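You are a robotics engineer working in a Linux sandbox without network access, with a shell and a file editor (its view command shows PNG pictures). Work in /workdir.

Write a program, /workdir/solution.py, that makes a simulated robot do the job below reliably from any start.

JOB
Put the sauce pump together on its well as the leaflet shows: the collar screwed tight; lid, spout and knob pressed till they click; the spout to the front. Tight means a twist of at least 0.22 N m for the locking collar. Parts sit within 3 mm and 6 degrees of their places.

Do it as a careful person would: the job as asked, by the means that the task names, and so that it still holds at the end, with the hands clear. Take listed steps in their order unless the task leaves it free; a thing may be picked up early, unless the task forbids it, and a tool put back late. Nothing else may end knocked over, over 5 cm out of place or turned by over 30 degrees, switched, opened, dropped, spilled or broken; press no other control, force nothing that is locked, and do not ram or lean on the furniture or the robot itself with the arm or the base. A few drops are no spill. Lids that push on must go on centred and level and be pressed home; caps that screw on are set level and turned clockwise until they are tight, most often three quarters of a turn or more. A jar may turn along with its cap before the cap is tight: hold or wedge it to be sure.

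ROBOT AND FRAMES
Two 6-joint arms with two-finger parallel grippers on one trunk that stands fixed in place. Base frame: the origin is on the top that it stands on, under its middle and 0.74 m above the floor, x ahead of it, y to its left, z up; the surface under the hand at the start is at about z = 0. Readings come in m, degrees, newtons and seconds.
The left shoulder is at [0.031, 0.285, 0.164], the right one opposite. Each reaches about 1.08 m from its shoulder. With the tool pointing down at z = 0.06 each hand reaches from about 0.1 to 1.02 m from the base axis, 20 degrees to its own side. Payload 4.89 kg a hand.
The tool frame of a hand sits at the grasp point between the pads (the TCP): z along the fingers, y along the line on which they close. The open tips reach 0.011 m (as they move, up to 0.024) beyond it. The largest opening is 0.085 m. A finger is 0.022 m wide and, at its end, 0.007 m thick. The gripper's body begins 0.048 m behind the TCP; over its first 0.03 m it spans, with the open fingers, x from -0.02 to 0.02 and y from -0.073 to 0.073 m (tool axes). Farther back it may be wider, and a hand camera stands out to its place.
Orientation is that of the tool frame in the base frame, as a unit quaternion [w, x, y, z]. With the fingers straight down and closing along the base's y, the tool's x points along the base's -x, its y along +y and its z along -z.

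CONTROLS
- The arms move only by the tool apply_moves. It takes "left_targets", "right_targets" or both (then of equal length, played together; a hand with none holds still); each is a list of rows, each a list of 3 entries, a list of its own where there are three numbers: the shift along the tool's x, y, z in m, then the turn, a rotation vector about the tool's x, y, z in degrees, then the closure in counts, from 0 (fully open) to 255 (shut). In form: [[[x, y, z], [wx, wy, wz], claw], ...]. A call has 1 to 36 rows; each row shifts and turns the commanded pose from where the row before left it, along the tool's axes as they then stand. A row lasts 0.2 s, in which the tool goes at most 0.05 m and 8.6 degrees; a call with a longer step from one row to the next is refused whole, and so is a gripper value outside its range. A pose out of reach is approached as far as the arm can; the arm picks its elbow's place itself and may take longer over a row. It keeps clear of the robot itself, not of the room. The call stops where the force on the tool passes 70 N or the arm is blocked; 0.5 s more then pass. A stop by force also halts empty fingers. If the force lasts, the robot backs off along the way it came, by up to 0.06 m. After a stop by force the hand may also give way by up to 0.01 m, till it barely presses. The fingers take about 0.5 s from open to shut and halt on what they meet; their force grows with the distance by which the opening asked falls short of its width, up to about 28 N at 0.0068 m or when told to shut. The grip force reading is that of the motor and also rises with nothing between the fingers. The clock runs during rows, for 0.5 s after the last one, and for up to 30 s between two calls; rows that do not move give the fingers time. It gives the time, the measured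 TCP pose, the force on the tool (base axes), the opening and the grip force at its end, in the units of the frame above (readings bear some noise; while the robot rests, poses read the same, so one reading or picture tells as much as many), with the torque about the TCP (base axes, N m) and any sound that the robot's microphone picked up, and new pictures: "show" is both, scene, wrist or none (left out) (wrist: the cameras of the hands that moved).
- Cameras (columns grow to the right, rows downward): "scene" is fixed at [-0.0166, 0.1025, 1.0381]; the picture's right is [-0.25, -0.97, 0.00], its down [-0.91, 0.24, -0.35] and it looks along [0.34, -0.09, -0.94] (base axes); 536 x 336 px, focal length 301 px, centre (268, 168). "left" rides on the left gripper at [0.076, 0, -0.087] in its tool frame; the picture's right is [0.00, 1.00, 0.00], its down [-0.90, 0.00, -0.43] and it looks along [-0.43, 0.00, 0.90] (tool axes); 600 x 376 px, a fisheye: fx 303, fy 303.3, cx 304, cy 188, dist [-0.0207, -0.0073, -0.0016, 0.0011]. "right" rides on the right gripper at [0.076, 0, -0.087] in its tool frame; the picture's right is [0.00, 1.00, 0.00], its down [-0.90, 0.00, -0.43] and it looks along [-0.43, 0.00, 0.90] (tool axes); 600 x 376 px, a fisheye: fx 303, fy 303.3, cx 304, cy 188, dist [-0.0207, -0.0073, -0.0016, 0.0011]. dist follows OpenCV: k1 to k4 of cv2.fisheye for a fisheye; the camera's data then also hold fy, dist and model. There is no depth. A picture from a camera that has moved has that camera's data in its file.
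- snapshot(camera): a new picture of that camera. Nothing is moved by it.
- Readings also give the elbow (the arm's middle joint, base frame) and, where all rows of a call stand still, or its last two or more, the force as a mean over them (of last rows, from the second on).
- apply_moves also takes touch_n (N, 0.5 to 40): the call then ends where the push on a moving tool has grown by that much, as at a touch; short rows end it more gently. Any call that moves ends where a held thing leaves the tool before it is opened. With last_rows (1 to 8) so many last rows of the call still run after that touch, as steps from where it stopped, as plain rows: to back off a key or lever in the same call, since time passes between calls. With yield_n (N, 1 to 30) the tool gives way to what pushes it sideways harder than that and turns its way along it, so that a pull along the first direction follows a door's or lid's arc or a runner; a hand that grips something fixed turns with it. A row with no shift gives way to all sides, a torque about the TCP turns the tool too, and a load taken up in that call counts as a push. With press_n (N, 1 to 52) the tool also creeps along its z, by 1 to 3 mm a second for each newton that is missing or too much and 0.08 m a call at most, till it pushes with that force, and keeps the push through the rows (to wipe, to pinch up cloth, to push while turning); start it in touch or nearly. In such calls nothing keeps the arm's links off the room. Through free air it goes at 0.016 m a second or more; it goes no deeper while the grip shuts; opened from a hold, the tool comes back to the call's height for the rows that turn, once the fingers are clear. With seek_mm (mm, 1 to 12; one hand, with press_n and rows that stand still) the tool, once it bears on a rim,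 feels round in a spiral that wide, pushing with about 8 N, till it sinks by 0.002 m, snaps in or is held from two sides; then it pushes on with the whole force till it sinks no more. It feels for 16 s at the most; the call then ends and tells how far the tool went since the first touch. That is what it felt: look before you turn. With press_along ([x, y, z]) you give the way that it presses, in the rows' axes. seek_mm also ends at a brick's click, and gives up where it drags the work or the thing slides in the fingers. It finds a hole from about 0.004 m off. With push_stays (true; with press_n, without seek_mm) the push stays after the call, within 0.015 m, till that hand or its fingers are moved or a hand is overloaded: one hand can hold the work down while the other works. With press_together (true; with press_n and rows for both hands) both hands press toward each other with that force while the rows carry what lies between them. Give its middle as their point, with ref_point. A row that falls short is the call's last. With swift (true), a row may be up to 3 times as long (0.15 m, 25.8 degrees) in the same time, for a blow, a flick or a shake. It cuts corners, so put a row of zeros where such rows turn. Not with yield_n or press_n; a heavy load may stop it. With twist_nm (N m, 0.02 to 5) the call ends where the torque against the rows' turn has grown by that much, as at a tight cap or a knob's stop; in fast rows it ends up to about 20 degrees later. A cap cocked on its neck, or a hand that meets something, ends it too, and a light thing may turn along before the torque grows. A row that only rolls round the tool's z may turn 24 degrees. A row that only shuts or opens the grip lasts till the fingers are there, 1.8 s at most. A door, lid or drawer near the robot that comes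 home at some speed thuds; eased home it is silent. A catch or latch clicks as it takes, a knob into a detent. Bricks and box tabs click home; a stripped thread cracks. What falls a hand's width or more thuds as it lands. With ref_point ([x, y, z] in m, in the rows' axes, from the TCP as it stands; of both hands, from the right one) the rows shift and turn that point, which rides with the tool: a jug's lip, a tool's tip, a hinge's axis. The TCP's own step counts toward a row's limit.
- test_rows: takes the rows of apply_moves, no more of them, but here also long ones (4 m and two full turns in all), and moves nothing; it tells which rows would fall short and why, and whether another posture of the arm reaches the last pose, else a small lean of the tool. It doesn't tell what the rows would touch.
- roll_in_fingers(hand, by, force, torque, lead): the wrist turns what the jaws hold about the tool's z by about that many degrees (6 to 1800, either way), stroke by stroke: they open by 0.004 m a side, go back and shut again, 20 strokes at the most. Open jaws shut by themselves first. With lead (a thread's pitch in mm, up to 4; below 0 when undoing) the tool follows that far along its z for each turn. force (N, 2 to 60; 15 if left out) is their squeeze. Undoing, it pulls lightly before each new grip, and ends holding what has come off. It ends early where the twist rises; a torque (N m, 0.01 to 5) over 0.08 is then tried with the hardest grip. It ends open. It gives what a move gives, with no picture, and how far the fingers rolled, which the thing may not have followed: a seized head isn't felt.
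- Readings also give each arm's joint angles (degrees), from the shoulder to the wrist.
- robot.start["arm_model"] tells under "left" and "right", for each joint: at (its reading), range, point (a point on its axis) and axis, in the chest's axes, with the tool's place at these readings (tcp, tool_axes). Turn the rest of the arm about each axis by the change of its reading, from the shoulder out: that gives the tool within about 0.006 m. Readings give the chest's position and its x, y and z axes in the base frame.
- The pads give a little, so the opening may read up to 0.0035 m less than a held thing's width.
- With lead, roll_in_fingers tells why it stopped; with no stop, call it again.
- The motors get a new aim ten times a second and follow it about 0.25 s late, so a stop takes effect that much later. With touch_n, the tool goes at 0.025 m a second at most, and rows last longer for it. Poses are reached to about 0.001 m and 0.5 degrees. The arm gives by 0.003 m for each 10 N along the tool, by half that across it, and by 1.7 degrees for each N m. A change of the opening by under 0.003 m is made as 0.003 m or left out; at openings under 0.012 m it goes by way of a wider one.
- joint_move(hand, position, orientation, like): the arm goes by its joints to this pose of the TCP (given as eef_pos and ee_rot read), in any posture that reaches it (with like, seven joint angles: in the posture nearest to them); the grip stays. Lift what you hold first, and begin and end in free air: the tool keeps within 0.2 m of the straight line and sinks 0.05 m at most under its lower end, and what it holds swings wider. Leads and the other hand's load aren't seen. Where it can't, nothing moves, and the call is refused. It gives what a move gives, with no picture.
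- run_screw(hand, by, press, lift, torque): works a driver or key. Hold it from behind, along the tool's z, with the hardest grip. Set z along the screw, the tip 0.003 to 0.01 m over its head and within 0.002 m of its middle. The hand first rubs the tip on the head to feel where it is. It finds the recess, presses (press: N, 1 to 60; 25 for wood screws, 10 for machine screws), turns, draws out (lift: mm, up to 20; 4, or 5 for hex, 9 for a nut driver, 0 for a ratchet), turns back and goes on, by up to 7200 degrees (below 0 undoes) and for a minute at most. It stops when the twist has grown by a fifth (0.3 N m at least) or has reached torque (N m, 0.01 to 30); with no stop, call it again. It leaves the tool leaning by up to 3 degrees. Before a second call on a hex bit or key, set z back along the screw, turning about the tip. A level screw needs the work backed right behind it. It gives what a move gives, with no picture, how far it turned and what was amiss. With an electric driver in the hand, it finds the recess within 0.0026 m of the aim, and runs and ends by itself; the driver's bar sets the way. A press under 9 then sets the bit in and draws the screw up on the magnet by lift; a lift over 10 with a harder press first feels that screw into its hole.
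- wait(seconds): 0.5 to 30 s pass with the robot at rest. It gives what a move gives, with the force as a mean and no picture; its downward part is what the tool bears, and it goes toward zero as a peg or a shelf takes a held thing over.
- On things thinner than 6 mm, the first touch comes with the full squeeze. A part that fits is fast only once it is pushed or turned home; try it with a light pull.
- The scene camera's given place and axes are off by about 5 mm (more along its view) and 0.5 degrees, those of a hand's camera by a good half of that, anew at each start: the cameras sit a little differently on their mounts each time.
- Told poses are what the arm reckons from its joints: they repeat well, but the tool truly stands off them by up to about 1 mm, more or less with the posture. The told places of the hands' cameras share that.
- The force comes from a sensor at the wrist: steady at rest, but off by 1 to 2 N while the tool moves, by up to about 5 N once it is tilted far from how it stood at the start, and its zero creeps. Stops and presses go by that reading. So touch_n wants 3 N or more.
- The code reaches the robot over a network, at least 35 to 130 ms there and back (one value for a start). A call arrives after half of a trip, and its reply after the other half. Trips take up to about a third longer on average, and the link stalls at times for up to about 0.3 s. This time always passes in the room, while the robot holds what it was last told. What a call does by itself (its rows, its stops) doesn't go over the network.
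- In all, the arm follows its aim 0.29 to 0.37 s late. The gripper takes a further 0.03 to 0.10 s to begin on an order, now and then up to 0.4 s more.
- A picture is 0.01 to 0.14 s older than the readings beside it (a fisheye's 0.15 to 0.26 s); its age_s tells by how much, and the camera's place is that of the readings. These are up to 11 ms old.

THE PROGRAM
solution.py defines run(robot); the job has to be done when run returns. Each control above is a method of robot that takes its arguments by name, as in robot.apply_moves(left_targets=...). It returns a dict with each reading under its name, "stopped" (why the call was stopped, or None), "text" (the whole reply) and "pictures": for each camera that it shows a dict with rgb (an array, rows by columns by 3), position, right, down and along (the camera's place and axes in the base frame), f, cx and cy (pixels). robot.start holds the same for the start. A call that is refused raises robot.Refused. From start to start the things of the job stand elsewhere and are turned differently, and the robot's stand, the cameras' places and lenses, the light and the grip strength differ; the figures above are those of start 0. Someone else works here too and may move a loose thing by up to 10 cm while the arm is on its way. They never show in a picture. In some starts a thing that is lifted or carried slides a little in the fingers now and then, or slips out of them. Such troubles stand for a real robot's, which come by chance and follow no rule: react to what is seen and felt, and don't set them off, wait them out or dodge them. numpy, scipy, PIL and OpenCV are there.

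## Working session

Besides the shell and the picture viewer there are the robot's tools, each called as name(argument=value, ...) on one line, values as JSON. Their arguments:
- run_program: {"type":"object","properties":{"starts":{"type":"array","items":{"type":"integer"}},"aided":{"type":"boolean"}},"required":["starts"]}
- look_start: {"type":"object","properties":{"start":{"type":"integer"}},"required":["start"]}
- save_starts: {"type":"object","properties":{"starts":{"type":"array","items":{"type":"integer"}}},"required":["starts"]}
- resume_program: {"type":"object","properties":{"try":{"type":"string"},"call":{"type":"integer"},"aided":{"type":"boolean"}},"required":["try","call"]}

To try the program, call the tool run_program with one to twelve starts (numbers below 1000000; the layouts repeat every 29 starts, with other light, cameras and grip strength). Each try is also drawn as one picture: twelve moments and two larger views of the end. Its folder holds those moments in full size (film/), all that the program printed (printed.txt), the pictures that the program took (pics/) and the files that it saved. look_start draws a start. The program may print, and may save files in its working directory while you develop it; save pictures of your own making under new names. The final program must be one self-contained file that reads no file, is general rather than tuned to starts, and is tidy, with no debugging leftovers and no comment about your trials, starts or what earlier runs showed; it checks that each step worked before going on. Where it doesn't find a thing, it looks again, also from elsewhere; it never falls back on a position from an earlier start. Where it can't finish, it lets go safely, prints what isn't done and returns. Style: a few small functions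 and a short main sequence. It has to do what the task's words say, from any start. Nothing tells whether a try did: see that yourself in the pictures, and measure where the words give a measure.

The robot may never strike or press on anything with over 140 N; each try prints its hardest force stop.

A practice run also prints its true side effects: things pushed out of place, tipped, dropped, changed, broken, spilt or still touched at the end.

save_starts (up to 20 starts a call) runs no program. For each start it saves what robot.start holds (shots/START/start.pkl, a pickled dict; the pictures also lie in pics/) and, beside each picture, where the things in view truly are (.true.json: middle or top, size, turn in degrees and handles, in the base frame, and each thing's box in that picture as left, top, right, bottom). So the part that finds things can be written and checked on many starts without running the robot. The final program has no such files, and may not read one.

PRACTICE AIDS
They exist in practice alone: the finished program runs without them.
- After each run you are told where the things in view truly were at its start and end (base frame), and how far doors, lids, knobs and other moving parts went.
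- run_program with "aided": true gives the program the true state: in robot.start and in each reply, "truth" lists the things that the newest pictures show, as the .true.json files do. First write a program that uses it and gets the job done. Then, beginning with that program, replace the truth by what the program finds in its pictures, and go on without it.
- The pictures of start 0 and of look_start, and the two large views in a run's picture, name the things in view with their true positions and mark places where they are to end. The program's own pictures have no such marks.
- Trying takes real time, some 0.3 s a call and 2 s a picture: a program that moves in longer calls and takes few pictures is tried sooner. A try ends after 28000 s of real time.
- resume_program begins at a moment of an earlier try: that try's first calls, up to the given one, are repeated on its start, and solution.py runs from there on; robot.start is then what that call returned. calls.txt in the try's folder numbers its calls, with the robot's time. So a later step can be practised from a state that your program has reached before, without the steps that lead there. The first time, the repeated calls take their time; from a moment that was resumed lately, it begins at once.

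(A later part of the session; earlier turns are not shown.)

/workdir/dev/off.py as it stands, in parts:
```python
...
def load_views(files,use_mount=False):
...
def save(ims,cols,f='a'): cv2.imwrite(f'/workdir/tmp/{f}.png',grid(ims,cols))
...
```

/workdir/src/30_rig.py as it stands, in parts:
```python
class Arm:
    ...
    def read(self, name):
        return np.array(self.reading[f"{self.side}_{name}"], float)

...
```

```bash
cd /workdir && cat src/40_view.py src/50_shape.py src/60_parts.py
```

```text
# ---------------------------------------------------------------- pictures

class View:
    """A picture of a hand camera: its slopes, what colour each pixel has, and where the robot does not block it."""

    def __init__(self, arm, picture):
        self.arm, self.picture = arm, picture
        axes = Rotation.from_matrix(np.column_stack([picture[name] for name in ("right", "down", "along")]))
        self.told = pose(axes.as_matrix(), picture["position"])
        self.rays = lens_rays(picture)
        self.free = self.unblocked().astype(np.float32)
        logs = np.log(cv2.GaussianBlur(picture["rgb"].astype(np.float32), (0, 0), 0.6) + 12)
        light, warm, cool = logs.mean(-1), logs[..., 0] - logs[..., 1], logs[..., 2] - logs[..., :2].mean(-1)
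        table = (self.free > 0) & (light > 4) & (cool > -0.45) & (np.abs(warm - 0.06) < 0.15)
        table &= np.abs(cool - np.percentile(cool[table], 8) - 0.02) < 0.04
        light, warm, cool = (part - np.median(part[table]) for part in (light, warm, cool))
        self.light, self.warm, self.cool = light, warm, cool
        blend = np.dstack([np.exp(0.6 * light), np.clip(warm, -0.5, 0.5), 1.5 * np.clip(cool, -0.4, 0.5)]).astype(np.float32)
        self.slopes = [cv2.Scharr(blend, -1, *order, scale=1 / 32) for order in ((1, 0), (0, 1))]

    def unblocked(self):
        """Which pixels show neither the arms nor the mast nor the black corners of the picture."""
        rays = self.rays[::2, ::2].reshape(-1, 3)
        arm, fingers = self.arm, hand_spheres(self.arm.opening)[:-3]
        own, others = posture(arm.side, arm.joints)[1][0, :OUTER_SPHERES], arm.other.spheres(arm.other.joints)
        mast = np.vstack([np.linspace((0, 0, 0.02), (-0.156, 0, 0.8), 25), np.linspace((-0.11, 0, 0.12), (0.04, 0, 0.12), 6)])
        centres = np.vstack([mapped(inverse(self.camera), np.vstack([own, others[0][0], mast])),
                             mapped(inverse(CAMERA @ arm.mount), fingers[:, :3])])
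        radii = np.r_[LINK_RADII[:OUTER_SPHERES], others[1], 0.055, 0.05, [0.035] * 29, fingers[:, 3] + 0.003].clip(0, 0.072)
        blocked = shaded(np.zeros(3), 2 * rays, centres, radii) | (rays[:, 2] < 0.5)
        size = self.rays.shape[1::-1]
        free = cv2.resize((~blocked).reshape(size[1] // 2, -1).astype(np.uint8), size)
        return cv2.erode(free, np.ones((5, 5)), borderValue=0, borderType=cv2.BORDER_CONSTANT)

    @property
    def camera(self):
        return self.told @ self.arm.mount

    def project(self, points):
        return pixels(self.picture, mapped(inverse(self.camera), points))


def pixels(lens, local):
    """Where points, given in the camera's frame, lie in the fisheye picture."""
    radius = np.maximum(length(local[..., :2]), 1e-9)
    angle = np.arctan2(radius, local[..., 2])
    bent = angle * np.polyval([*lens["dist"][::-1], 1], np.minimum(angle, 1.5) ** 2)
    return local[..., :2] * (bent / radius)[..., None] * (lens["f"], lens["fy"]) + (lens["cx"], lens["cy"])


def lens_rays(lens):
    """The unit ray of each pixel in the camera's frame."""
    rows, columns = np.indices(lens["rgb"].shape[:2])
    flat = np.dstack([(columns - lens["cx"]) / lens["f"], (rows - lens["cy"]) / lens["fy"]])
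    angles = np.linspace(0, 1.5, 500)
    angle = np.interp(length(flat), angles * np.polyval([*lens["dist"][::-1], 1], angles ** 2), angles)
    return np.dstack([unit(flat) * np.sin(angle)[..., None], np.cos(angle)]).astype(np.float32)


CAMERA = shift(0.076, 0, -0.087) @ turn(Y, -25.5) @ turn(Z, 90)


def shaded(eye, points, centres, radii):
    """Which points the spheres hide from the eye."""
    rays, centres = points - eye, centres - eye
    reach = length(rays)[:, None]
    along = (rays / reach) @ centres.T
    return ((dot(centres, centres) - along ** 2 < radii ** 2) & (along > 0.03) & (along < reach)).any(-1)


def sight(arm, joints, points):
    """How well (0 to 1) the arm's camera would see each of the points from these joint angles."""
    camera = posture(arm.side, joints)[0][0] @ CAMERA
    local = mapped(inverse(camera), points)
    across, down = unit(local[:, :2]).T * np.degrees(np.arccos(unit(local)[:, 2]))
    good = (np.abs(across) < 49) & (down > -33) & (down < np.where(np.abs(across) < 12, 25, 6))
    good &= camera[2, 3] - points[:, 2] > 0.55 * length(local)
    centres = np.vstack([posture(arm.side, joints)[1][0, :OUTER_SPHERES], arm.other.spheres(arm.other.joints)[0][0]])
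    radii = np.r_[LINK_RADII[:OUTER_SPHERES], arm.other.spheres(arm.other.joints)[1]]
    good[good] = ~shaded(camera[:3, 3], points[good], centres, radii.clip(0, 0.072) + 0.01)
    rays = points[good, None] + unit(camera[:3, 3] - points[good])[:, None] * np.arange(0.02, 0.25, 0.02)[:, None]
    good[good] = np.min([distance_to(part, rays).min(-1) for part in MAST[:3] + arm.obstacles.get("well", [])], 0) > 0.008
    return good * np.clip((0.75 - length(local)) / 0.3, 0, 1)


def lookouts(arm, swing=None, count=500):
    """Joint angles of free, high poses from which the camera looks down on the table."""
    rng = np.random.default_rng()
    tools = [shift(*rng.uniform((0.08, -0.7, 0.22), (0.6, 0.7, 0.38))) @ turn(Z, rng.uniform(-180, 180)) @ DOWN
             @ turn(Y, rng.uniform(-10, 20)) for _ in range(count if swing is None else 10 * count)]
    joints = joints_for(arm.side, tools)
    if swing is not None:
        joints = joints[np.abs(joints[:, 0] - swing) < 8]
        joints[:, 0] = swing
    joints = joints[arm.clearance(joints) > 0.012]
    return joints[arm.gap_to_other(joints, arm.other.joints) > 0.01]


def look_where_needed(arms, cells, need, keep_swing=False):
    """Take the picture that shows most of the cells in need of one, and lower their need."""
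    options = []
    for arm in arms:
        for joints in lookouts(arm, arm.joints[0] if keep_swing else None):
            seen = sight(arm, joints, cells)
            effort = np.abs((joints - arm.joints) / (600, 900, 900, 900, 900, 1500)).sum()
            options.append((seen @ need * (1 - effort), arm, joints, seen))
    for _, arm, joints, seen in sorted(options, key=lambda option: -option[0])[:60]:
        path = arm.route(arm.joints, joints, arm.other.joints, tries=0)
        if path is not None and not (keep_swing and np.ptp(path[:, 0]) > 2):
            arm.run_path(path)
            need *= 1 - 0.65 * seen
            return take_view(arm)
    return None


def look_at(arms, point, distance, slant=25, earlier=(), apart=75):
    """Take a picture of a point from nearby, from another side than the earlier views. None if there is no way to."""
    bearings = np.arange(0, 360, 15)
    taken = [unit(view.camera[:2, 3] - point[:2]) for view in earlier]
    options = []
    for arm, farther, steeper in itertools.product(arms, (0, 0.04, 0.09, 0.16), (0, 12, -12)):
        tools = [shift(*point) @ turn(Z, bearing + 180) @ DOWN @ turn(Y, steeper - slant) @ shift(z=-distance - farther)
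                 @ turn(Y, 16) @ shift(*-CAMERA[:3, 3]) for bearing in bearings]
        joints = joints_for(arm.side, tools)
        for tool, there, bearing, room in zip(tools, joints, bearings, arm.clearance(joints)):
            if room > 0.008:
                sameness = max([np.degrees(np.arcsin(way @ turn(Z, bearing)[:2, 0] * 0.999)) - 90 + apart for way in taken] + [0])
                effort = np.abs((there - arm.joints) / (100, 150, 150, 300, 300, 300)).sum()
                options.append((effort + 25 * farther + abs(steeper) / 15 + sameness / 20, arm, tool, there))
    around = point + 0.015 * np.array([X, Y, -X, -Y])
    attempts = 0
    for _, arm, tool, joints in sorted(options, key=lambda option: option[0]):
        if attempts < 12 and sight(arm, joints, around).min() > 0:
            attempts += 1
            if arm.travel(tool):
                return take_view(arm)
    return None


def take_view(arm):
    return View(arm, arm.call("snapshot", camera=arm.side)["pictures"][arm.side])


TABLE_CELLS = np.array([(x, y, 0.01) for x in np.arange(0, 0.53, 0.04) for y in np.arange(-0.72, 0.73, 0.04)])


# ---------------------------------------------------------------- shapes, and how they show in a picture

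class Solid:
    """A piece of a thing: a tube, box or ball round the z axis of its frame, from height low to high."""

    def __init__(self, kind, half, low, high, colour, bore=0.0, frame=np.eye(4)):
        self.kind, self.half, self.low, self.high = kind, np.broadcast_to(half, 2), low, high
        self.colour, self.bore, self.frame = colour, bore, frame

    def obstacle(self, place):
        middle = place @ self.frame @ shift(z=(self.low + self.high) / 2)
        return block(middle, *self.half, (self.high - self.low) / 2, 0 if self.kind == "box" else self.half[0])

    def hit(self, eye, rays, shrink=0.0):
        """Where unit rays enter (inf if they miss), the normals there, and which of them go into the bore."""
        eye, rays = mapped(inverse(self.frame), eye[None])[0], rays @ self.frame[:3, :3] + 1e-12
        middle, half = (self.low + self.high) / 2 * Z, np.r_[self.half, (self.high - self.low) / 2] - shrink
        eye = eye - middle
        enter, leave = -eye / rays - half / np.abs(rays), -eye / rays + half / np.abs(rays)
        normals = -np.sign(rays) * np.eye(3)[enter.argmax(-1)]
        if self.kind != "box":
            flat = np.array([1, 1, self.kind == "ball"])
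            a, b, c = dot(rays * flat, rays), rays @ (eye * flat), eye @ (eye * flat) - half[0] ** 2
            root = np.sqrt(np.maximum(b * b - a * c, 0))
            enter[:, :2], leave[:, :2] = ((-b - root) / a)[:, None], ((-b + root) / a)[:, None]
            curved = unit((eye + enter[:, :1] * rays) * flat)
            normals = np.where(enter[:, :1] >= enter[:, 2:], curved, -np.sign(rays) * Z)
        enter, leave = enter.max(-1), leave.min(-1)
        across = (eye + enter[:, None] * rays)[:, :2]
        inside = (np.abs(across).max(-1) if self.kind == "box" else length(across)) < self.bore
        return np.where((enter < leave) & (enter > 0), enter, np.inf), normals @ self.frame[:3, :3].T, inside

    def outline(self, eye, spacing):
        """Points on the edges and on the silhouette as seen from eye, with their tangents."""
        eye = mapped(inverse(self.frame), eye[None])[0]
        radius, circles, lines = self.half[0], [], []
        if self.kind == "ball":
            across = unit(np.cross(eye - radius * Z, (1, 0.1, 0.01)))
            circles.append((radius * Z, radius, across, unit(np.cross(eye - radius * Z, across))))
        elif self.kind == "tube":
            circles += [(height * Z, r, X, Y) for height in (self.low, self.high) for r in (radius, self.bore) if r]
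            bearing, spread = np.arctan2(eye[1], eye[0]), np.arccos(min(1, radius / max(length(eye[:2]), 1e-9)))
            feet = [radius * (np.cos(a) * X + np.sin(a) * Y) for a in (bearing - spread, bearing + spread) if spread > 0.6]
            lines += [(foot + self.low * Z, foot + self.high * Z) for foot in feet]
        else:
            square = np.array([(1, 1, 0), (-1, 1, 0), (-1, -1, 0), (1, -1, 0)])
            outer = square * np.r_[self.half, 0]
            loops = [outer + self.low * Z, outer + self.high * Z] + [square * self.bore + self.high * Z] * int(self.bore > 0)
            lines += [(loop[i - 1], loop[i]) for loop in loops for i in range(4)] + list(zip(loops[0], loops[1]))
        points, tangents = [], []
        for centre, r, u, v in circles:
            angles = np.linspace(0, 2 * np.pi, max(8, int(2 * np.pi * r / spacing)), endpoint=False)[:, None]
            points.append(centre + r * (np.cos(angles) * u + np.sin(angles) * v))
            tangents.append(np.cos(angles) * v - np.sin(angles) * u)
        for a, b in lines:
            points.append(np.linspace(a, b, 2 + int(length(b - a) / spacing))[1:-1])
            tangents.append(np.tile(unit(b - a), (len(points[-1]), 1)))
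        return mapped(self.frame, np.vstack(points)), np.vstack(tangents) @ self.frame[:3, :3].T


def cast(shape, place, eye, rays, shrink=0.0):
    """For each ray the depth of the shape, its normal there, and the index of the solid (-1 in a bore)."""
    hits = [solid.hit(mapped(inverse(place), eye[None])[0], rays @ place[:3, :3], shrink) for solid in shape]
    depths, normals, inside = (np.array(part) for part in zip(*hits))
    first = depths.argmin(0), np.arange(len(rays))
    return depths[first], normals[first] @ place[:3, :3].T, np.where(inside[first], -1, first[0])


def tube(diameter, low, high, colour, bore=0.0, frame=np.eye(4)):
    return Solid("tube", diameter / 2, low, high, colour, bore / 2, frame)


def pipe(diameter, start, end):
    """A metal tube between two points (x, z) of the plane y = 0."""
    way = np.subtract(end, start)
    return tube(diameter, 0, length(way), "metal", frame=shift(start[0], 0, start[1]) @ turn(Y, np.degrees(np.arctan2(*way))))


def box(size, low, high, colour, bore=0.0, frame=np.eye(4)):
    return Solid("box", np.divide(size, 2), low, high, colour, bore / 2, frame)


def sample(image, spots):
    """The image's values at fractional pixel places; zero outside it."""
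    flat = spots.reshape(-1, spots.shape[-2], 2).astype(np.float32)
    return cv2.remap(image, flat, None, cv2.INTER_LINEAR).reshape(spots.shape[:-1] + image.shape[2:])


class Edges:
    """The visible outline of a shape in one view, and the picture's edge strength across it."""

    OFFSETS = np.arange(-16, 16.1, 0.5)

    def __init__(self, shape, place, view, screens=()):
        eye = view.camera[:3, 3]
        local_eye = mapped(inverse(place), eye[None])[0]
        spacing = max(3 * length(local_eye) / view.picture["f"], max(solid.half.max() for solid in shape) / 30)
        points, tangents = (np.vstack(part) for part in zip(*(solid.outline(local_eye, spacing) for solid in shape)))
        world = mapped(place, points)
        spots, rays = view.project(world), unit(world - eye)
        shown = sample(view.free, spots[None])[0] > 0.99
        for screen, where in [(shape, place), *screens]:
            shown &= cast(screen, where, eye, rays, 0.0002)[0] > length(world - eye)
        along = view.project(mapped(place, points + 1e-4 * tangents)) - spots
        shown &= length(along) * length(world - eye) > 0.25e-4 * view.picture["f"]
        self.view, self.points, self.spots = view, points[shown], spots[shown]
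        self.normals = unit(along[shown]) @ np.array([[0, 1], [-1, 0]])
        self.strength = np.zeros((0, len(self.OFFSETS)))
        if shown.any():
            probes = self.spots[:, None] + self.OFFSETS[:, None] * self.normals[:, None]
            across, down = (sample(slope, probes) for slope in view.slopes)
            steep = length(across * self.normals[:, None, None, 0] + down * self.normals[:, None, None, 1])
            total = np.sqrt(dot(across, across) + dot(down, down)) + 1e-6
            self.strength = (steep / total) ** 4 * steep / (steep + 0.05)

    def displaced(self, place):
        """How far across itself each outline point lies in the picture if the shape is at place."""
        return dot(self.view.project(mapped(place, self.points)) - self.spots, self.normals)


def strength_at(strength, offsets):
    index = np.clip((offsets - Edges.OFFSETS[0]) * 2, 0, len(Edges.OFFSETS) - 1.001)
    low, rows = index.astype(int), np.arange(len(strength))
    return strength[rows, low] * (1 + low - index) + strength[rows, low + 1] * (index - low)


def nearest_edges(strength, offsets, reach=1.5):
    """The offsets of the strongest edges within reach of the given ones, and their strengths."""
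    inner = strength[:, 1:-1]
    peaks = (inner >= strength[:, :-2]) & (inner > strength[:, 2:]) & (np.abs(Edges.OFFSETS[1:-1] - offsets[:, None]) <= reach)
    best, rows = (inner * peaks).argmax(-1), np.arange(len(strength))
    before, top, after = (strength[rows, best + i] for i in range(3))
    return Edges.OFFSETS[best + 1] + 0.25 * (after - before) / np.maximum(2 * top - before - after, 1e-6), top * peaks[rows, best]


def best_step(strength, jacobian, prior, search):
    """The step (in units of its spread) that lays outlines best on edges: a random search, then least squares."""
    rng, step = np.random.default_rng(0), np.zeros(len(prior))
    spread = np.linalg.cholesky(np.linalg.inv(jacobian.T @ jacobian / len(jacobian) / 6 ** 2 + np.eye(len(prior))))
    for scale in search:
        trials = step + np.vstack([0 * step, scale * rng.normal(size=(400, len(prior))) @ spread.T])
        merit = strength_at(strength, trials @ jacobian.T).sum(-1) - 0.5 * dot(trials + prior, trials + prior)
        step = trials[merit.argmax()]
    for _ in range(5):
        edges, weights = nearest_edges(strength, jacobian @ step)
        weights = weights / (1 + ((edges - jacobian @ step) / 0.6) ** 2)
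        step = np.linalg.solve(jacobian.T * weights @ jacobian + np.eye(len(prior)), jacobian.T @ (weights * edges) - prior)
    return step


def fit(shape, place, views, spread, axes=None, screens=(), rounds=3):
    """Refine a shape's pose on the edges in the views. It may be off by about spread (m, radians) along and about
    axes (those of the base if left out). Returns the pose and the mean edge strength on its outline."""
    pivot = pose(position=place[:3, 3]) if axes is None else axes
    spread, total = np.asarray(spread, float), np.zeros(6)

    def moved(step):
        return pivot @ nudge(step * spread) @ inverse(pivot) @ place

    for search in ((1, 1, 0.6, 0.3, 0.15), (0.5, 0.3, 0.15), (0.15,), ())[:rounds]:
        edges = [Edges(shape, moved(total), view, screens) for view in views]
        strength = np.vstack([edge.strength for edge in edges])
        if len(strength) < 10:
            return place, 0.0
        jacobian = np.column_stack([np.concatenate([edge.displaced(moved(total + 0.01 * unit_step)) for edge in edges]) / 0.01
                                    for unit_step in np.eye(6)])
        step = best_step(strength, jacobian, total, search)
        total = total + step
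    return moved(total), float(strength_at(strength, jacobian @ step).mean())


def calibrate(shape, place, views):
    """Find how the camera really sits on its hand from views of one upright thing. Returns that thing's pose."""
    arm, start = views[0].arm, views[0].arm.mount
    spread, total = np.array([0.003] * 3 + [0.006] * 3 + [0.004, 0.004, 0.0005, 0.02]), np.zeros(10)

    def apply(step):
        arm.mount = start @ nudge((step * spread)[:6])
        return place @ nudge(np.insert((step * spread)[6:], 3, (0, 0)))

    targets = []
    for view in views:
        found = fit(shape, place, [view], (0.004, 0.004, 0.004, 0.006, 0.006, 0.01))[0]
        targets.append(Edges(shape, found, view))
    for attempt in range(4):
        if attempt > 1:
            targets = [Edges(shape, apply(total), view) for view in views]
        edges, weights = nearest_edges(np.vstack([edge.strength for edge in targets]),
                                       np.zeros(sum(len(edge.points) for edge in targets)))
        now, *others = (np.concatenate([edge.displaced(apply(step)) for edge in targets])
                        for step in [total, *(total + 0.01 * np.eye(10))])
        jacobian = (np.array(others) - now).T / 0.01
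        weights = weights / (1 + ((edges - (now if attempt else 0)) / 0.6) ** 2)
        total = total + np.linalg.solve(jacobian.T * weights @ jacobian + np.eye(10), jacobian.T @ (weights * (edges - now)) - total)
    return apply(total)


# ---------------------------------------------------------------- the things of the job (origin: middle of the foot)

SHAPES = {
    "well": [box(0.13, 0.008, 0.098, "metal", 0.1105), box(0.13, 0, 0.008, "dark")],
    "lid": [tube(0.044, 0.011, 0.033, "metal", 0.034), box(0.13, 0.0085, 0.011, "metal"), box(0.108, 0, 0.0085, "metal")],
    "barrel": [tube(0.042, 0.085, 0.095, "metal", 0.027), tube(0.0315, 0, 0.085, "metal")],
    "ball": [Solid("ball", 0.008, 0, 0.016, "metal")],
    "spring": [tube(0.022, 0, 0.05, "metal", 0.018)],
    "plunger": [tube(0.013, 0.011, 0.105, "metal"), tube(0.0245, 0, 0.011, "white")],
    "collar": [tube(0.052, 0, 0.025, "dark", 0.0145)],
    "ring": [tube(0.026, 0, 0.015, "yellow", 0.014)],
    "spout": [tube(0.028, 0, 0.034, "metal"), tube(0.009, 0.034, 0.043, "metal"),
              pipe(0.0085, (0.012, 0.0245), (0.084, 0.0243)), pipe(0.0085, (0.084, 0.0243), (0.097, 0.0056))],
    "knob": [tube(0.0375, 0.013, 0.0235, "red"), tube(0.024, 0, 0.013, "red")],
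}
```

```bash
cd /workdir && cat dev/off.py dev/rec.py dev/fake.py dev/build.py dev/mont.py dev/collect3.py dev/exp_lib.py
```

```text
# offline helpers: exec the sources, load recorded views
import sys,glob,pickle,time,json
sys.path.insert(0,'/workdir/dev')
from mont import *
for _f in sorted(glob.glob('/workdir/src/[0-9]*.py')): exec(compile(open(_f).read(),_f,'exec'))
np.set_printoptions(precision=4, suppress=True, linewidth=170)
def load_views(files,use_mount=False):
    reading,ob={}, {}
    L,R=(Arm(None,s,reading,ob) for s in SIDES); L.other,R.other=R,L
    A={'left':L,'right':R}; out=[]
    for f in files:
        d=load(f); reading.update(d['state'])
        if use_mount: A[d['hand']].mount=d['mount']
        v=View(A[d['hand']],d); v.name=f.split('/')[-1][:-4]; v.state=d['state']; v.tool=A[d['hand']].tool; out.append(v)
    return out
def draw(view,items,centre=None,half=60,sc=4,dots=True):
    im=view.picture['rgb'][:,:,::-1]
    if centre is None: x0,y0,sc=0,0,sc; crop=im
    else:
        c=view.project(np.array(centre)[None])[0]; x0,y0=int(c[0]-half),int(c[1]-half)
        crop=cv2.getRectSubPix(np.ascontiguousarray(im),(2*half,2*half),(x0+half-.5,y0+half-.5))
    out=cv2.resize(crop,None,fx=sc,fy=sc,interpolation=cv2.INTER_CUBIC)
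    for shape,T in items:
        for p in Edges(shape,T,view).spots:
            q=(p-(x0,y0)+.5)*sc-.5
            if sc>1.5: cv2.circle(out,(int(q[0]*16),int(q[1]*16)),14,(0,255,0),-1,cv2.LINE_AA,4)
            elif 0<=q[1]<out.shape[0]-1 and 0<=q[0]<out.shape[1]-1: out[int(q[1]+.5),int(q[0]+.5)]=(0,255,0)
    return label(out,view.name)
def save(ims,cols,f='a'): cv2.imwrite(f'/workdir/tmp/{f}.png',grid(ims,cols))
def start_truth(s):
    T={}
    for k in (s%29,s%29+29):
        for f in glob.glob(f'/workdir/shots/{k}/pics/*.true.json'):
            for o in json.load(open(f))['things']: T[o['name'].split()[-1]]=o
    return T
def run_truth(d):
    """name -> truth of the first picture that lists it"""
    T=dict(start_truth(int(d.split('start')[1]))); T.pop('board',0); B=[]
    for f in sorted(glob.glob(d+'/v*.pkl'))[::-1]:
        for o in load(f).get('truth') or []:
            n=o['name'].split()[-1]
            if n=='board': n='rack' if o['size'][2]>0.0225 or o['centre'][2]>0.0115 else 'board'
            T[n]=o
    T['spout']=T.pop('head'); return T
SURVEYS=sorted(glob.glob('/workdir/runs/02[12]_*')+glob.glob('/workdir/runs/007*'),key=lambda d:int(d.split('start')[1]))


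import pickle, time
np.set_printoptions(precision=4, suppress=True, linewidth=160)
_take_view = take_view
REC = {"n": 0, "tag": ""}
def take_view(arm):
    reply = arm.call("snapshot", camera=arm.side)
    REC["n"] += 1
    d = dict(reply["pictures"][arm.side])
    d.update(hand=arm.side, truth=reply.get("truth"), tag=REC["tag"], mount=arm.mount,
             state={k: v for k, v in arm.reading.items() if k.startswith(SIDES) and k not in SIDES or k == "time"})
    pickle.dump(d, open(f"v{REC['n']:03d}_{REC['tag']}.pkl", "wb"))
    return View(arm, reply["pictures"][arm.side])
def make_arms(robot):
    reading, obstacles = dict(robot.start), {}
    left, right = (Arm(robot, side, reading, obstacles) for side in SIDES)
    left.other, right.other = right, left
    return left, right
import pickle,sys,os,runpy,numpy as np
from scipy.spatial.transform import Rotation
class Fake:
    class Refused(Exception): pass
    def __init__(s,start,G):
        s.G=G; s.start=pickle.load(open(f'/workdir/shots/{start}/start.pkl','rb')); s.st=dict(s.start); s.calls=0
        s.T={h:G['pose'](Rotation.from_quat(np.roll(s.st[h+'_ee_rot'],-1)).as_matrix(),s.st[h+'_eef_pos']) for h in('left','right')}
    def rep(s):
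        for h,T in s.T.items():
            s.st[h+'_eef_pos']=T[:3,3].tolist(); s.st[h+'_ee_rot']=np.roll(Rotation.from_matrix(T[:3,:3]).as_quat(),1).tolist()
            q=s.G['joints_for'](h,T)
            assert not np.isnan(q).any()
            s.st[h+'_joint angles']=np.insert(q,2,0).tolist()
        s.calls+=1; s.st['text']=''
        return dict(s.st)
    def apply_moves(s,left_targets=(),right_targets=(),**k):
        for h,rows in(('left',left_targets),('right',right_targets)):
            assert len(rows)<=36
            for d,w,c in rows:
                assert np.linalg.norm(d)<=.05 and (np.linalg.norm(w)<=8.6 or abs(w[0])+abs(w[1])==0)
                s.T[h]=s.T[h]@s.G['shift'](*d)@s.G['turn'](np.array(w),1); s.st['time']+=.2
                s.st[h+'_opening']=.085*(1-c/255)
        s.st['time']+=.5
        return s.rep()
    def wait(s,seconds): return s.rep()
    def snapshot(s,camera):
        r=s.rep(); r['truth']=[]; p=dict(s.start['pictures'][camera]); C=s.T[camera]@s.G['CAMERA']
        p.update(position=C[:3,3],right=C[:3,0],down=C[:3,1],along=C[:3,2]); r['pictures']={camera:p}; return r
if __name__=='__main__':
    for st in sys.argv[1:]:
        d=f'/workdir/tmp/fake_start{st}'; os.makedirs(d,exist_ok=True); os.chdir(d)
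        G={}; exec(compile(open('/workdir/solution.py').read(),'/workdir/solution.py','exec'),G)
        r=Fake(int(st),G); G['run'](r); print('start',st,'time',round(r.st['time']),'calls',r.calls)
import sys,glob
# build.py [extra files...] : joins the numbered sources (and extras) into solution.py
files=sorted(glob.glob('/workdir/src/[0-9]*.py'))+sys.argv[1:]
open('/workdir/solution.py','w').write(''.join(open(f).read() for f in files))
import sys,pickle,cv2,numpy as np
def load(f): return pickle.load(open(f,'rb'))
def grid(ims,cols):
    h=max(i.shape[0] for i in ims); w=max(i.shape[1] for i in ims)
    ims=[cv2.copyMakeBorder(i,0,h-i.shape[0],0,w-i.shape[1],cv2.BORDER_CONSTANT) for i in ims]
    while len(ims)%cols: ims.append(np.zeros_like(ims[0]))
    return np.vstack([np.hstack(ims[i:i+cols]) for i in range(0,len(ims),cols)])
def label(im,t):
    im=np.ascontiguousarray(im); cv2.putText(im,t,(3,14),cv2.FONT_HERSHEY_SIMPLEX,0.5,(0,255,255),1); return im
if __name__=='__main__':
    cols=int(sys.argv[1]); sc=float(sys.argv[2]); x0,y0,x1,y1=map(int,sys.argv[3].split(','))
    ims=[label(cv2.resize(load(f)['rgb'][y0:y1,x0:x1,::-1],None,fx=sc,fy=sc,interpolation=cv2.INTER_CUBIC if sc>1 else cv2.INTER_AREA),f.split('/')[-1][:-4]) for f in sys.argv[4:]]
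    cv2.imwrite('/workdir/tmp/a.png',grid(ims,cols))

import json, glob, os
def run(robot):
    arms = make_arms(robot)
    ob = arms[0].obstacles
    s = int(os.getcwd().split('start')[-1].split('_')[0])
    T = {}
    for k in (s % 29, s % 29 + 29):
        for f in glob.glob(f'/workdir/shots/{k}/pics/*.true.json'):
            for o in json.load(open(f))['things']: T[o['name'].split()[-1]] = o
    for arm in arms:
        d = dict(robot.start["pictures"][arm.side])
        d.update(hand=arm.side, truth=robot.start.get("truth"), tag='start', mount=arm.mount,
                 state={k: v for k, v in arm.reading.items() if k.startswith(SIDES) and k not in SIDES or k == "time"})
        pickle.dump(d, open(f"v000_{arm.side}.pkl", "wb"))
    ob["leaflet"] = [block(shift(0.7, 0, 0.13), 0.25, 0.65, 0.14)]
    ob["low"] = [block(shift(0.3, 0, 0.0), 0.3, 0.8, 0.08)]
    need = np.ones(len(TABLE_CELLS))
    REC["tag"] = "first"
    for arm in arms:
        near = length(TABLE_CELLS[:, :2] - (SHOULDER * MIRROR[arm.side][:3])[:2]) < 0.27
        for _ in range(2):
            w = need * np.where(near, 1, 0.05); before = w.copy()
            look_where_needed([arm], TABLE_CELLS, w, keep_swing=True)
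            need *= w / before
    if 'plunger' in T: ob["plunger"] = [block(shift(*T['plunger']['centre']), 0.012, 0.012, 0.055, 0.012)]
    else: print('no plunger truth')
    REC["tag"] = "survey"
    for i in range(7):
        look_where_needed(arms, TABLE_CELLS, need)

import json, glob, os
FLOOR = dict(lid=0.013, barrel=0.083, ball=0.002, spring=0.032, plunger=0.085, collar=0.004, ring=0.002, spout=-0.002, knob=0.008)
def start_truth():
    s = int(os.getcwd().split('start')[-1].split('_')[0]); T = {}
    for k in (s % 29, s % 29 + 29):
        for f in glob.glob(f'/workdir/shots/{k}/pics/*.true.json'):
            for o in json.load(open(f))['things']: T[o['name'].split()[-1].replace('head', 'spout')] = o
    return T
def width_of(name): return 2 * SHAPES[name][0].half[0]
def counts(opening): return int(np.clip(255 * (1 - opening / 0.0853), 0, 255))
def set_claw(arm, claw):
    arm.claw = claw
    return arm.rows(arm.still(2))
def grip_pose(name, tilt, depth, floor=None):
    t = np.radians(tilt)
    h = (FLOOR[name] if floor is None else floor) + depth * np.cos(t) + 0.011 * abs(np.sin(t))
    return shift(z=h) @ turn(Y, tilt) @ DOWN @ shift(z=depth - tip_reach(width_of(name)))
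def put_in(arms, name, place):
    arms[0].obstacles[name] = [s.obstacle(place) for s in SHAPES[name]]
def room(arm, tools, openings, ignore=()):
    q = joints_for(arm.side, tools)
    return np.min([arm.clearance(q, hand_spheres(o), ignore) for o in openings], 0), q
def plan(arms, name, place, target, tilts=(0, -15, 15, -30, 30, -45, 45), yaws=range(0, 360, 15), put_yaws=range(0, 360, 15), depth=0.008):
    w = width_of(name)
    for tilt in tilts:
        g = grip_pose(name, tilt, depth); options = []
        for arm in arms:
            picks = np.array([place @ turn(Z, y) @ g for y in yaws])
            r, q = room(arm, picks, (w + 0.016, w + 0.002))
            r = np.minimum(r, room(arm, picks @ shift(z=-0.05), (w + 0.016,))[0])
            r = np.minimum(r, room(arm, shift(z=0.05) @ picks, (w + 0.002,), (name,))[0])
            for y, p, ri, qi in zip(yaws, picks, r, q):
                if ri < 0.0005: continue
                py = [y + k * 90 for k in range(4)] if name == 'lid' else put_yaws
                puts = np.array([target @ turn(Z, k) @ g for k in py])
                r2, q2 = room(arm, puts, (w + 0.002,), (name, 'stack'))
                r2 = np.minimum(r2, room(arm, shift(z=0.1) @ puts, (w + 0.002,), (name, 'stack'))[0])
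                for pp, rj, qj in zip(puts, r2, q2):
                    if rj > 0.0005: options.append((np.abs((qi - qj) / 100).sum() + np.abs((qi - arm.joints) / 200).sum() + abs(qi[5]) / 200 + abs(qj[5]) / 200 - 100 * min(ri, rj, 0.01), arm, p, pp))
        for _, arm, p, pp in sorted(options, key=lambda o: o[0])[:6]:
            if arm.way_to(p @ shift(z=-0.05), [p]) is not None:
                print('plan', name, arm.side, tilt)
                return arm, p, pp, g
    raise Trouble('no plan ' + name)
def load_spheres(name, held):
    out = []
    for s in SHAPES[name]:
        if s.kind == 'box':
            pts = [(x, y, s.low + 0.005, 0.01) for x in np.linspace(-1, 1, 5) * (s.half[0] - .005) for y in np.linspace(-1, 1, 5) * (s.half[1] - .005)]
        else:
            pts = [(0, 0, z, s.half[0]) for z in np.linspace(s.low + min(s.half[0], (s.high - s.low) / 2), s.high - min(s.half[0], (s.high - s.low) / 2), 1 + int((s.high - s.low) / s.half[0]))]
        pts = np.array(pts); out.append(np.c_[mapped(held @ s.frame, pts[:, :3]), pts[:, 3]])
    return np.vstack(out)
def say(tag, arm, reply):
    extra = [l for l in reply['text'].split('\n') if not l.split(":")[0].strip().startswith(("left", "right", "time", "chest")) and l.strip()]
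    print(tag, 'tcp', arm.tool[:3, 3], 'F', arm.read('force').round(1), 'T', arm.read('torque').round(2), 'open', arm.opening, '|', ' / '.join(extra)[:300])
def snap(arm, tag):
    REC['tag'] = tag
    return take_view(arm)
def refine(arms, name, place, distance=0.17):
    vs = []; REC['tag'] = name
    for sl in (15, 40):
        v = look_at(arms, mapped(place, np.array([[0, 0, SHAPES[name][0].high * .7]]))[0], distance, sl, vs, 90)
        if v: vs.append(v)
    lying = tilt_of(place) > 10
    new, sc = fit(SHAPES[name], place, vs, (.002, .002, .0005, .03 * lying + 1e-4, .03 * lying + 1e-4, .03))
    print('refine', name, (new - place)[:3, 3] * 1000, round(sc, 2))
    return new
def pick(arms, name, place, target, **k):
    arm, p, pp, g = plan(arms, name, place, target, **k)
    w = width_of(name)
    set_claw(arm, counts(w + 0.016)); print('claw', arm.claw, arm.opening)
    arm.travel(p @ shift(z=-0.05), [p])
    say('down', arm, arm.follow(line(arm.tool, p, 0.012), rest=2))
    say('grip', arm, set_claw(arm, 255))
    del arm.obstacles[name]
    say('lift', arm, arm.follow(line(arm.tool, shift(z=0.06) @ arm.tool, 0.015), rest=3))
    arm.load = load_spheres(name, inverse(p) @ place)
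    snap(arm, name + '_held')
    return arm, pp
def lower(arm, by, touch=4, step=0.003):
    r = arm.follow(line(arm.tool, shift(z=-by) @ arm.tool, step), touch_n=touch)
    say('lower', arm, r); return r
def press(arm, force, rows=8, **k):
    r = arm.rows(arm.still(rows), press_n=force, press_along=(-arm.tool[2, :3]).tolist(), **k)
    say(f'press{force}', arm, r); return r
def release(arm, name, up=0.08):
    say('open', arm, set_claw(arm, counts(width_of(name) + 0.014))); arm.load = np.empty((0, 4))
    arm.follow(line(arm.tool, shift(z=up) @ arm.tool, 0.015), rest=2)
def setup(robot, done=()):
    arms = make_arms(robot); ob = arms[0].obstacles
    T = start_truth(); L = T['leaflet']
    Lp = shift(*L["centre"][:2]) @ turn(Z, L["yaw"] + 90); ob["leaflet"] = [block(Lp @ shift(-0.0955, 0, 0.005) @ turn(Y, 30) @ shift(0.03, 0, 0.15), 0.035, 0.215, 0.155)]
    P = {n: shift(*o['centre'][:2], o['foot_top_z'][0]) @ turn(Z, o['yaw']) for n, o in T.items() if n in SHAPES}
    P['spout'] = shift(*T['spout']['centre']) @ turn(Z, T['spout']['yaw']) @ turn(Y, 6) @ turn(X, 90) @ shift(-.0425, 0, -.0215)
    P['well'] = shift(0.308, 0, 0)
    for n, p in P.items():
        if n not in done: put_in(arms, n, p)
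    ob['boards'] = [block(shift(.184, .236, 0.004) @ turn(Z, -58), .12, .035, .004), block(shift(.253, -.26, 0.004) @ turn(Z, -90), .125, .035, .004),
                    block(shift(.253, -.35, 0.011), .0064, .0064, .011, .0064)]
    M = pickle.load(open('/workdir/tmp/mount0.pkl', 'rb'))
    for a in arms: a.mount = M[a.side]
    return arms, P
def watch(arms, point, tag, slant=60, d=0.17):
    REC['tag'] = tag
    return look_at(arms, np.array(point), d, slant)
```

View /workdir/start0/pics/000_scene.png

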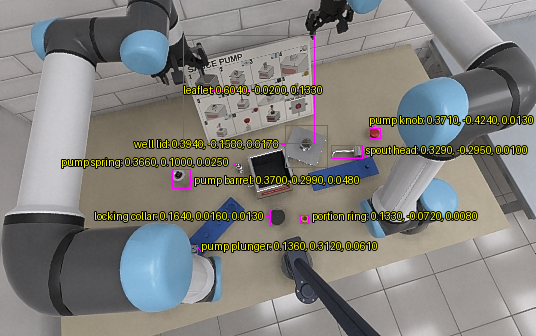

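```bash
cd /workdir && ls runs/ runs/021_start1 && cat shots/0/pics/*scene*.true.json | head -c 3500
```

```text
runs/:
002_start1
004_start0
005_start0
006_start0
006_start3
007_start0
007_start24
007_start3
008_start0
009_start0
010_start0
011_start0
012_start0
013_start0
014_start0
015_start0
016_start0
017_start0
018_start0
019_start0
020_start0
021_start1
021_start10
021_start11
021_start12
021_start13
021_start2
021_start4
021_start5
021_start6
021_start7
021_start8
021_start9
022_start14
022_start16
022_start19
022_start20
022_start21
022_start23
022_start25
022_start26
022_start27
023_start20
024_start23

runs/021_start1:
calls.txt
film
film.png
pics
printed.txt
solution.py
v000_left.pkl
v000_right.pkl
v001_first.pkl
v002_first.pkl
v003_first.pkl
v004_first.pkl
v005_survey.pkl
v006_survey.pkl
v007_survey.pkl
v008_survey.pkl
v009_survey.pkl
v010_survey.pkl
v011_survey.pkl
{"time_s": 0.0, "things": [{"name": "pump barrel", "centre": [0.37, 0.299, 0.048], "size": [0.041, 0.041, 0.095], "yaw": 31.0, "tilt": 0, "foot_top_z": [0.0, 0.095], "box": [172, 169, 190, 188]}, {"name": "pump spring", "centre": [0.366, 0.1, 0.025], "size": [0.022, 0.022, 0.05], "yaw": -179.0, "tilt": 0, "foot_top_z": [0.0, 0.05], "box": [235, 163, 243, 173]}, {"name": "pump plunger", "centre": [0.136, 0.312, 0.061], "size": [0.024, 0.024, 0.105], "yaw": -58.0, "tilt": 0, "foot_top_z": [0.008, 0.113], "box": [191, 245, 197, 253]}, {"name": "portion ring", "centre": [0.133, -0.072, 0.008], "size": [0.025, 0.025, 0.015], "yaw": -16.0, "tilt": 0, "foot_top_z": [0.0, 0.015], "box": [300, 215, 308, 223]}, {"name": "well lid", "centre": [0.394, -0.158, 0.017], "size": [0.13, 0.13, 0.033], "yaw": 53.0, "tilt": 0, "foot_top_z": [0.0, 0.033], "box": [285, 125, 327, 167]}, {"name": "locking collar", "centre":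 [0.164, 0.016, 0.013], "size": [0.051, 0.051, 0.025], "yaw": -168.0, "tilt": 0, "foot_top_z": [0.0, 0.025], "box": [270, 209, 285, 225]}, {"name": "spout head", "centre": [0.329, -0.295, 0.01], "size": [0.028, 0.113, 0.043], "yaw": 76.0, "tilt": 90, "foot_top_z": [-0.01, 0.029], "box": [331, 145, 362, 158]}, {"name": "pump knob", "centre": [0.371, -0.424, 0.013], "size": [0.038, 0.038, 0.026], "yaw": 164.0, "tilt": 0, "foot_top_z": [0.0, 0.026], "box": [369, 128, 380, 138]}, {"name": "leaflet", "centre": [0.604, -0.02, 0.133], "size": [0.42, 0.193, 0.265], "yaw": -88.0, "tilt": 0, "foot_top_z": [0.0, 0.265], "box": [183, 35, 314, 143]}]}
```

```bash
cd /workdir && python3 dev/mont.py 3 0.85 0,0,600,376 runs/021_start1/v0{00_left,01*,02*,03*,04*,05*,06*,07*,08*,09*,10*,11*}.pkl; ls runs/023_start20 runs/024_start23; cat runs/024_start23/printed.txt | head; cat runs/023_start20/printed.txt | head
```

```text
runs/023_start20:
calls.txt
film
film.png
printed.txt
solution.py

runs/024_start23:
calls.txt
film
film.png
printed.txt
solution.py
left [ 40.6 -45.4 115.8  77.2 103.6 -89. ] [0.1572 0.2354 0.3719] [0.2026 0.6169 0.6251]
right [-73.   -9.5  94.5  85.1  90.  -73. ] [ 0.3108 -0.7831  0.3755] [ 0.3202 -0.3061  0.6375]
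left [ -21.1  -36.5  125.9   87.6   89.4 -155.8] [0.3256 0.376  0.2654] [0.3883 0.4841 0.5266]
right [-56.2 -44.5 130.1  84.2  90.   -8.8] [ 0.2752 -0.501   0.2527] [ 0.3302 -0.0835  0.5148]
```

View /workdir/tmp/a.png

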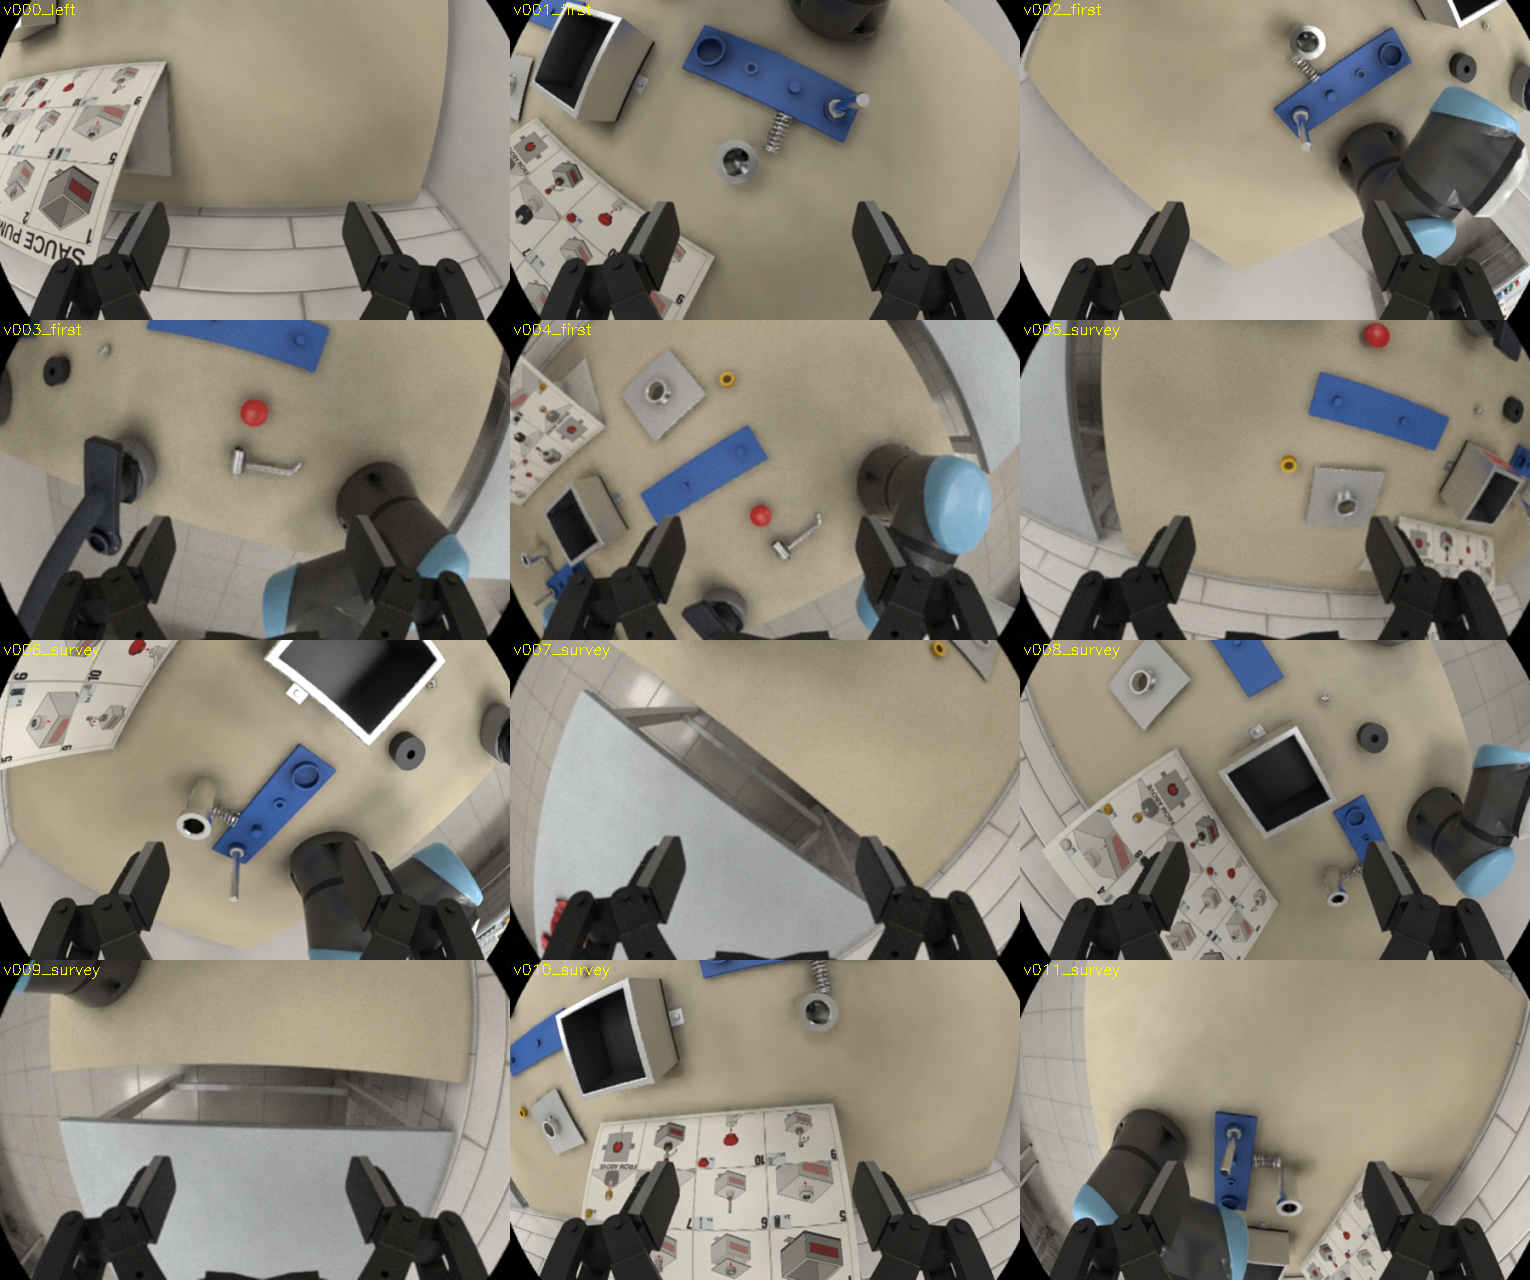

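```bash
cd /workdir && cat > dev/t13.py <<'E'
exec(open('/workdir/dev/off.py').read())
def ramp(v,a,b): return np.clip((v-a)/(b-a),0,1)
ims=[]
for f in sys.argv[1:]:
    v=load_views([f])[0]
    light,warm,cool=v.light,v.warm,v.cool
    local=light-cv2.medianBlur(np.clip(light*64+160,0,255).astype(np.uint8),31)/64.+2.5
    blue=ramp(cool,.35,.55); red=ramp(warm,.3,.6); yellow=ramp(-cool,.15,.4)*(1-red); dark=ramp(-light,.4,.65)*(1-blue)*(1-red)*ramp(cool,0.0,0.08)
    metal=np.maximum(ramp(cool,.03,.09),0*ramp(np.abs(local),.08,.2))*(1-blue)*(1-red)*(1-yellow)*(1-dark)
    rough=ramp(np.abs(local),.06,.2)
    out=np.zeros(light.shape+(3,))
    for m,c in ((blue,(255,0,0)),(red,(0,0,255)),(yellow,(0,255,255)),(dark,(0,120,0)),(metal,(255,255,255))): out+=m[...,None]*c
    out*= (0.3+.7*v.free)[...,None]
    ims+=[v.picture['rgb'][:,:,::-1],out.clip(0,255).astype(np.uint8),np.dstack([(rough*255).astype(np.uint8)]*3)]
save(ims,3)
E
python3 dev/t13.py runs/021_start1/v00{2,3,6}*.pkl runs/007_start0/v00[5]*.pkl; ls runs/007_start0
```

```text
calls.txt
film
film.png
pics
printed.txt
solution.py
v001_first.pkl
v002_first.pkl
v003_first.pkl
v004_first.pkl
v005_survey.pkl
v006_survey.pkl
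v007_survey.pkl
v008_survey.pkl
v009_survey.pkl
v010_survey.pkl
```

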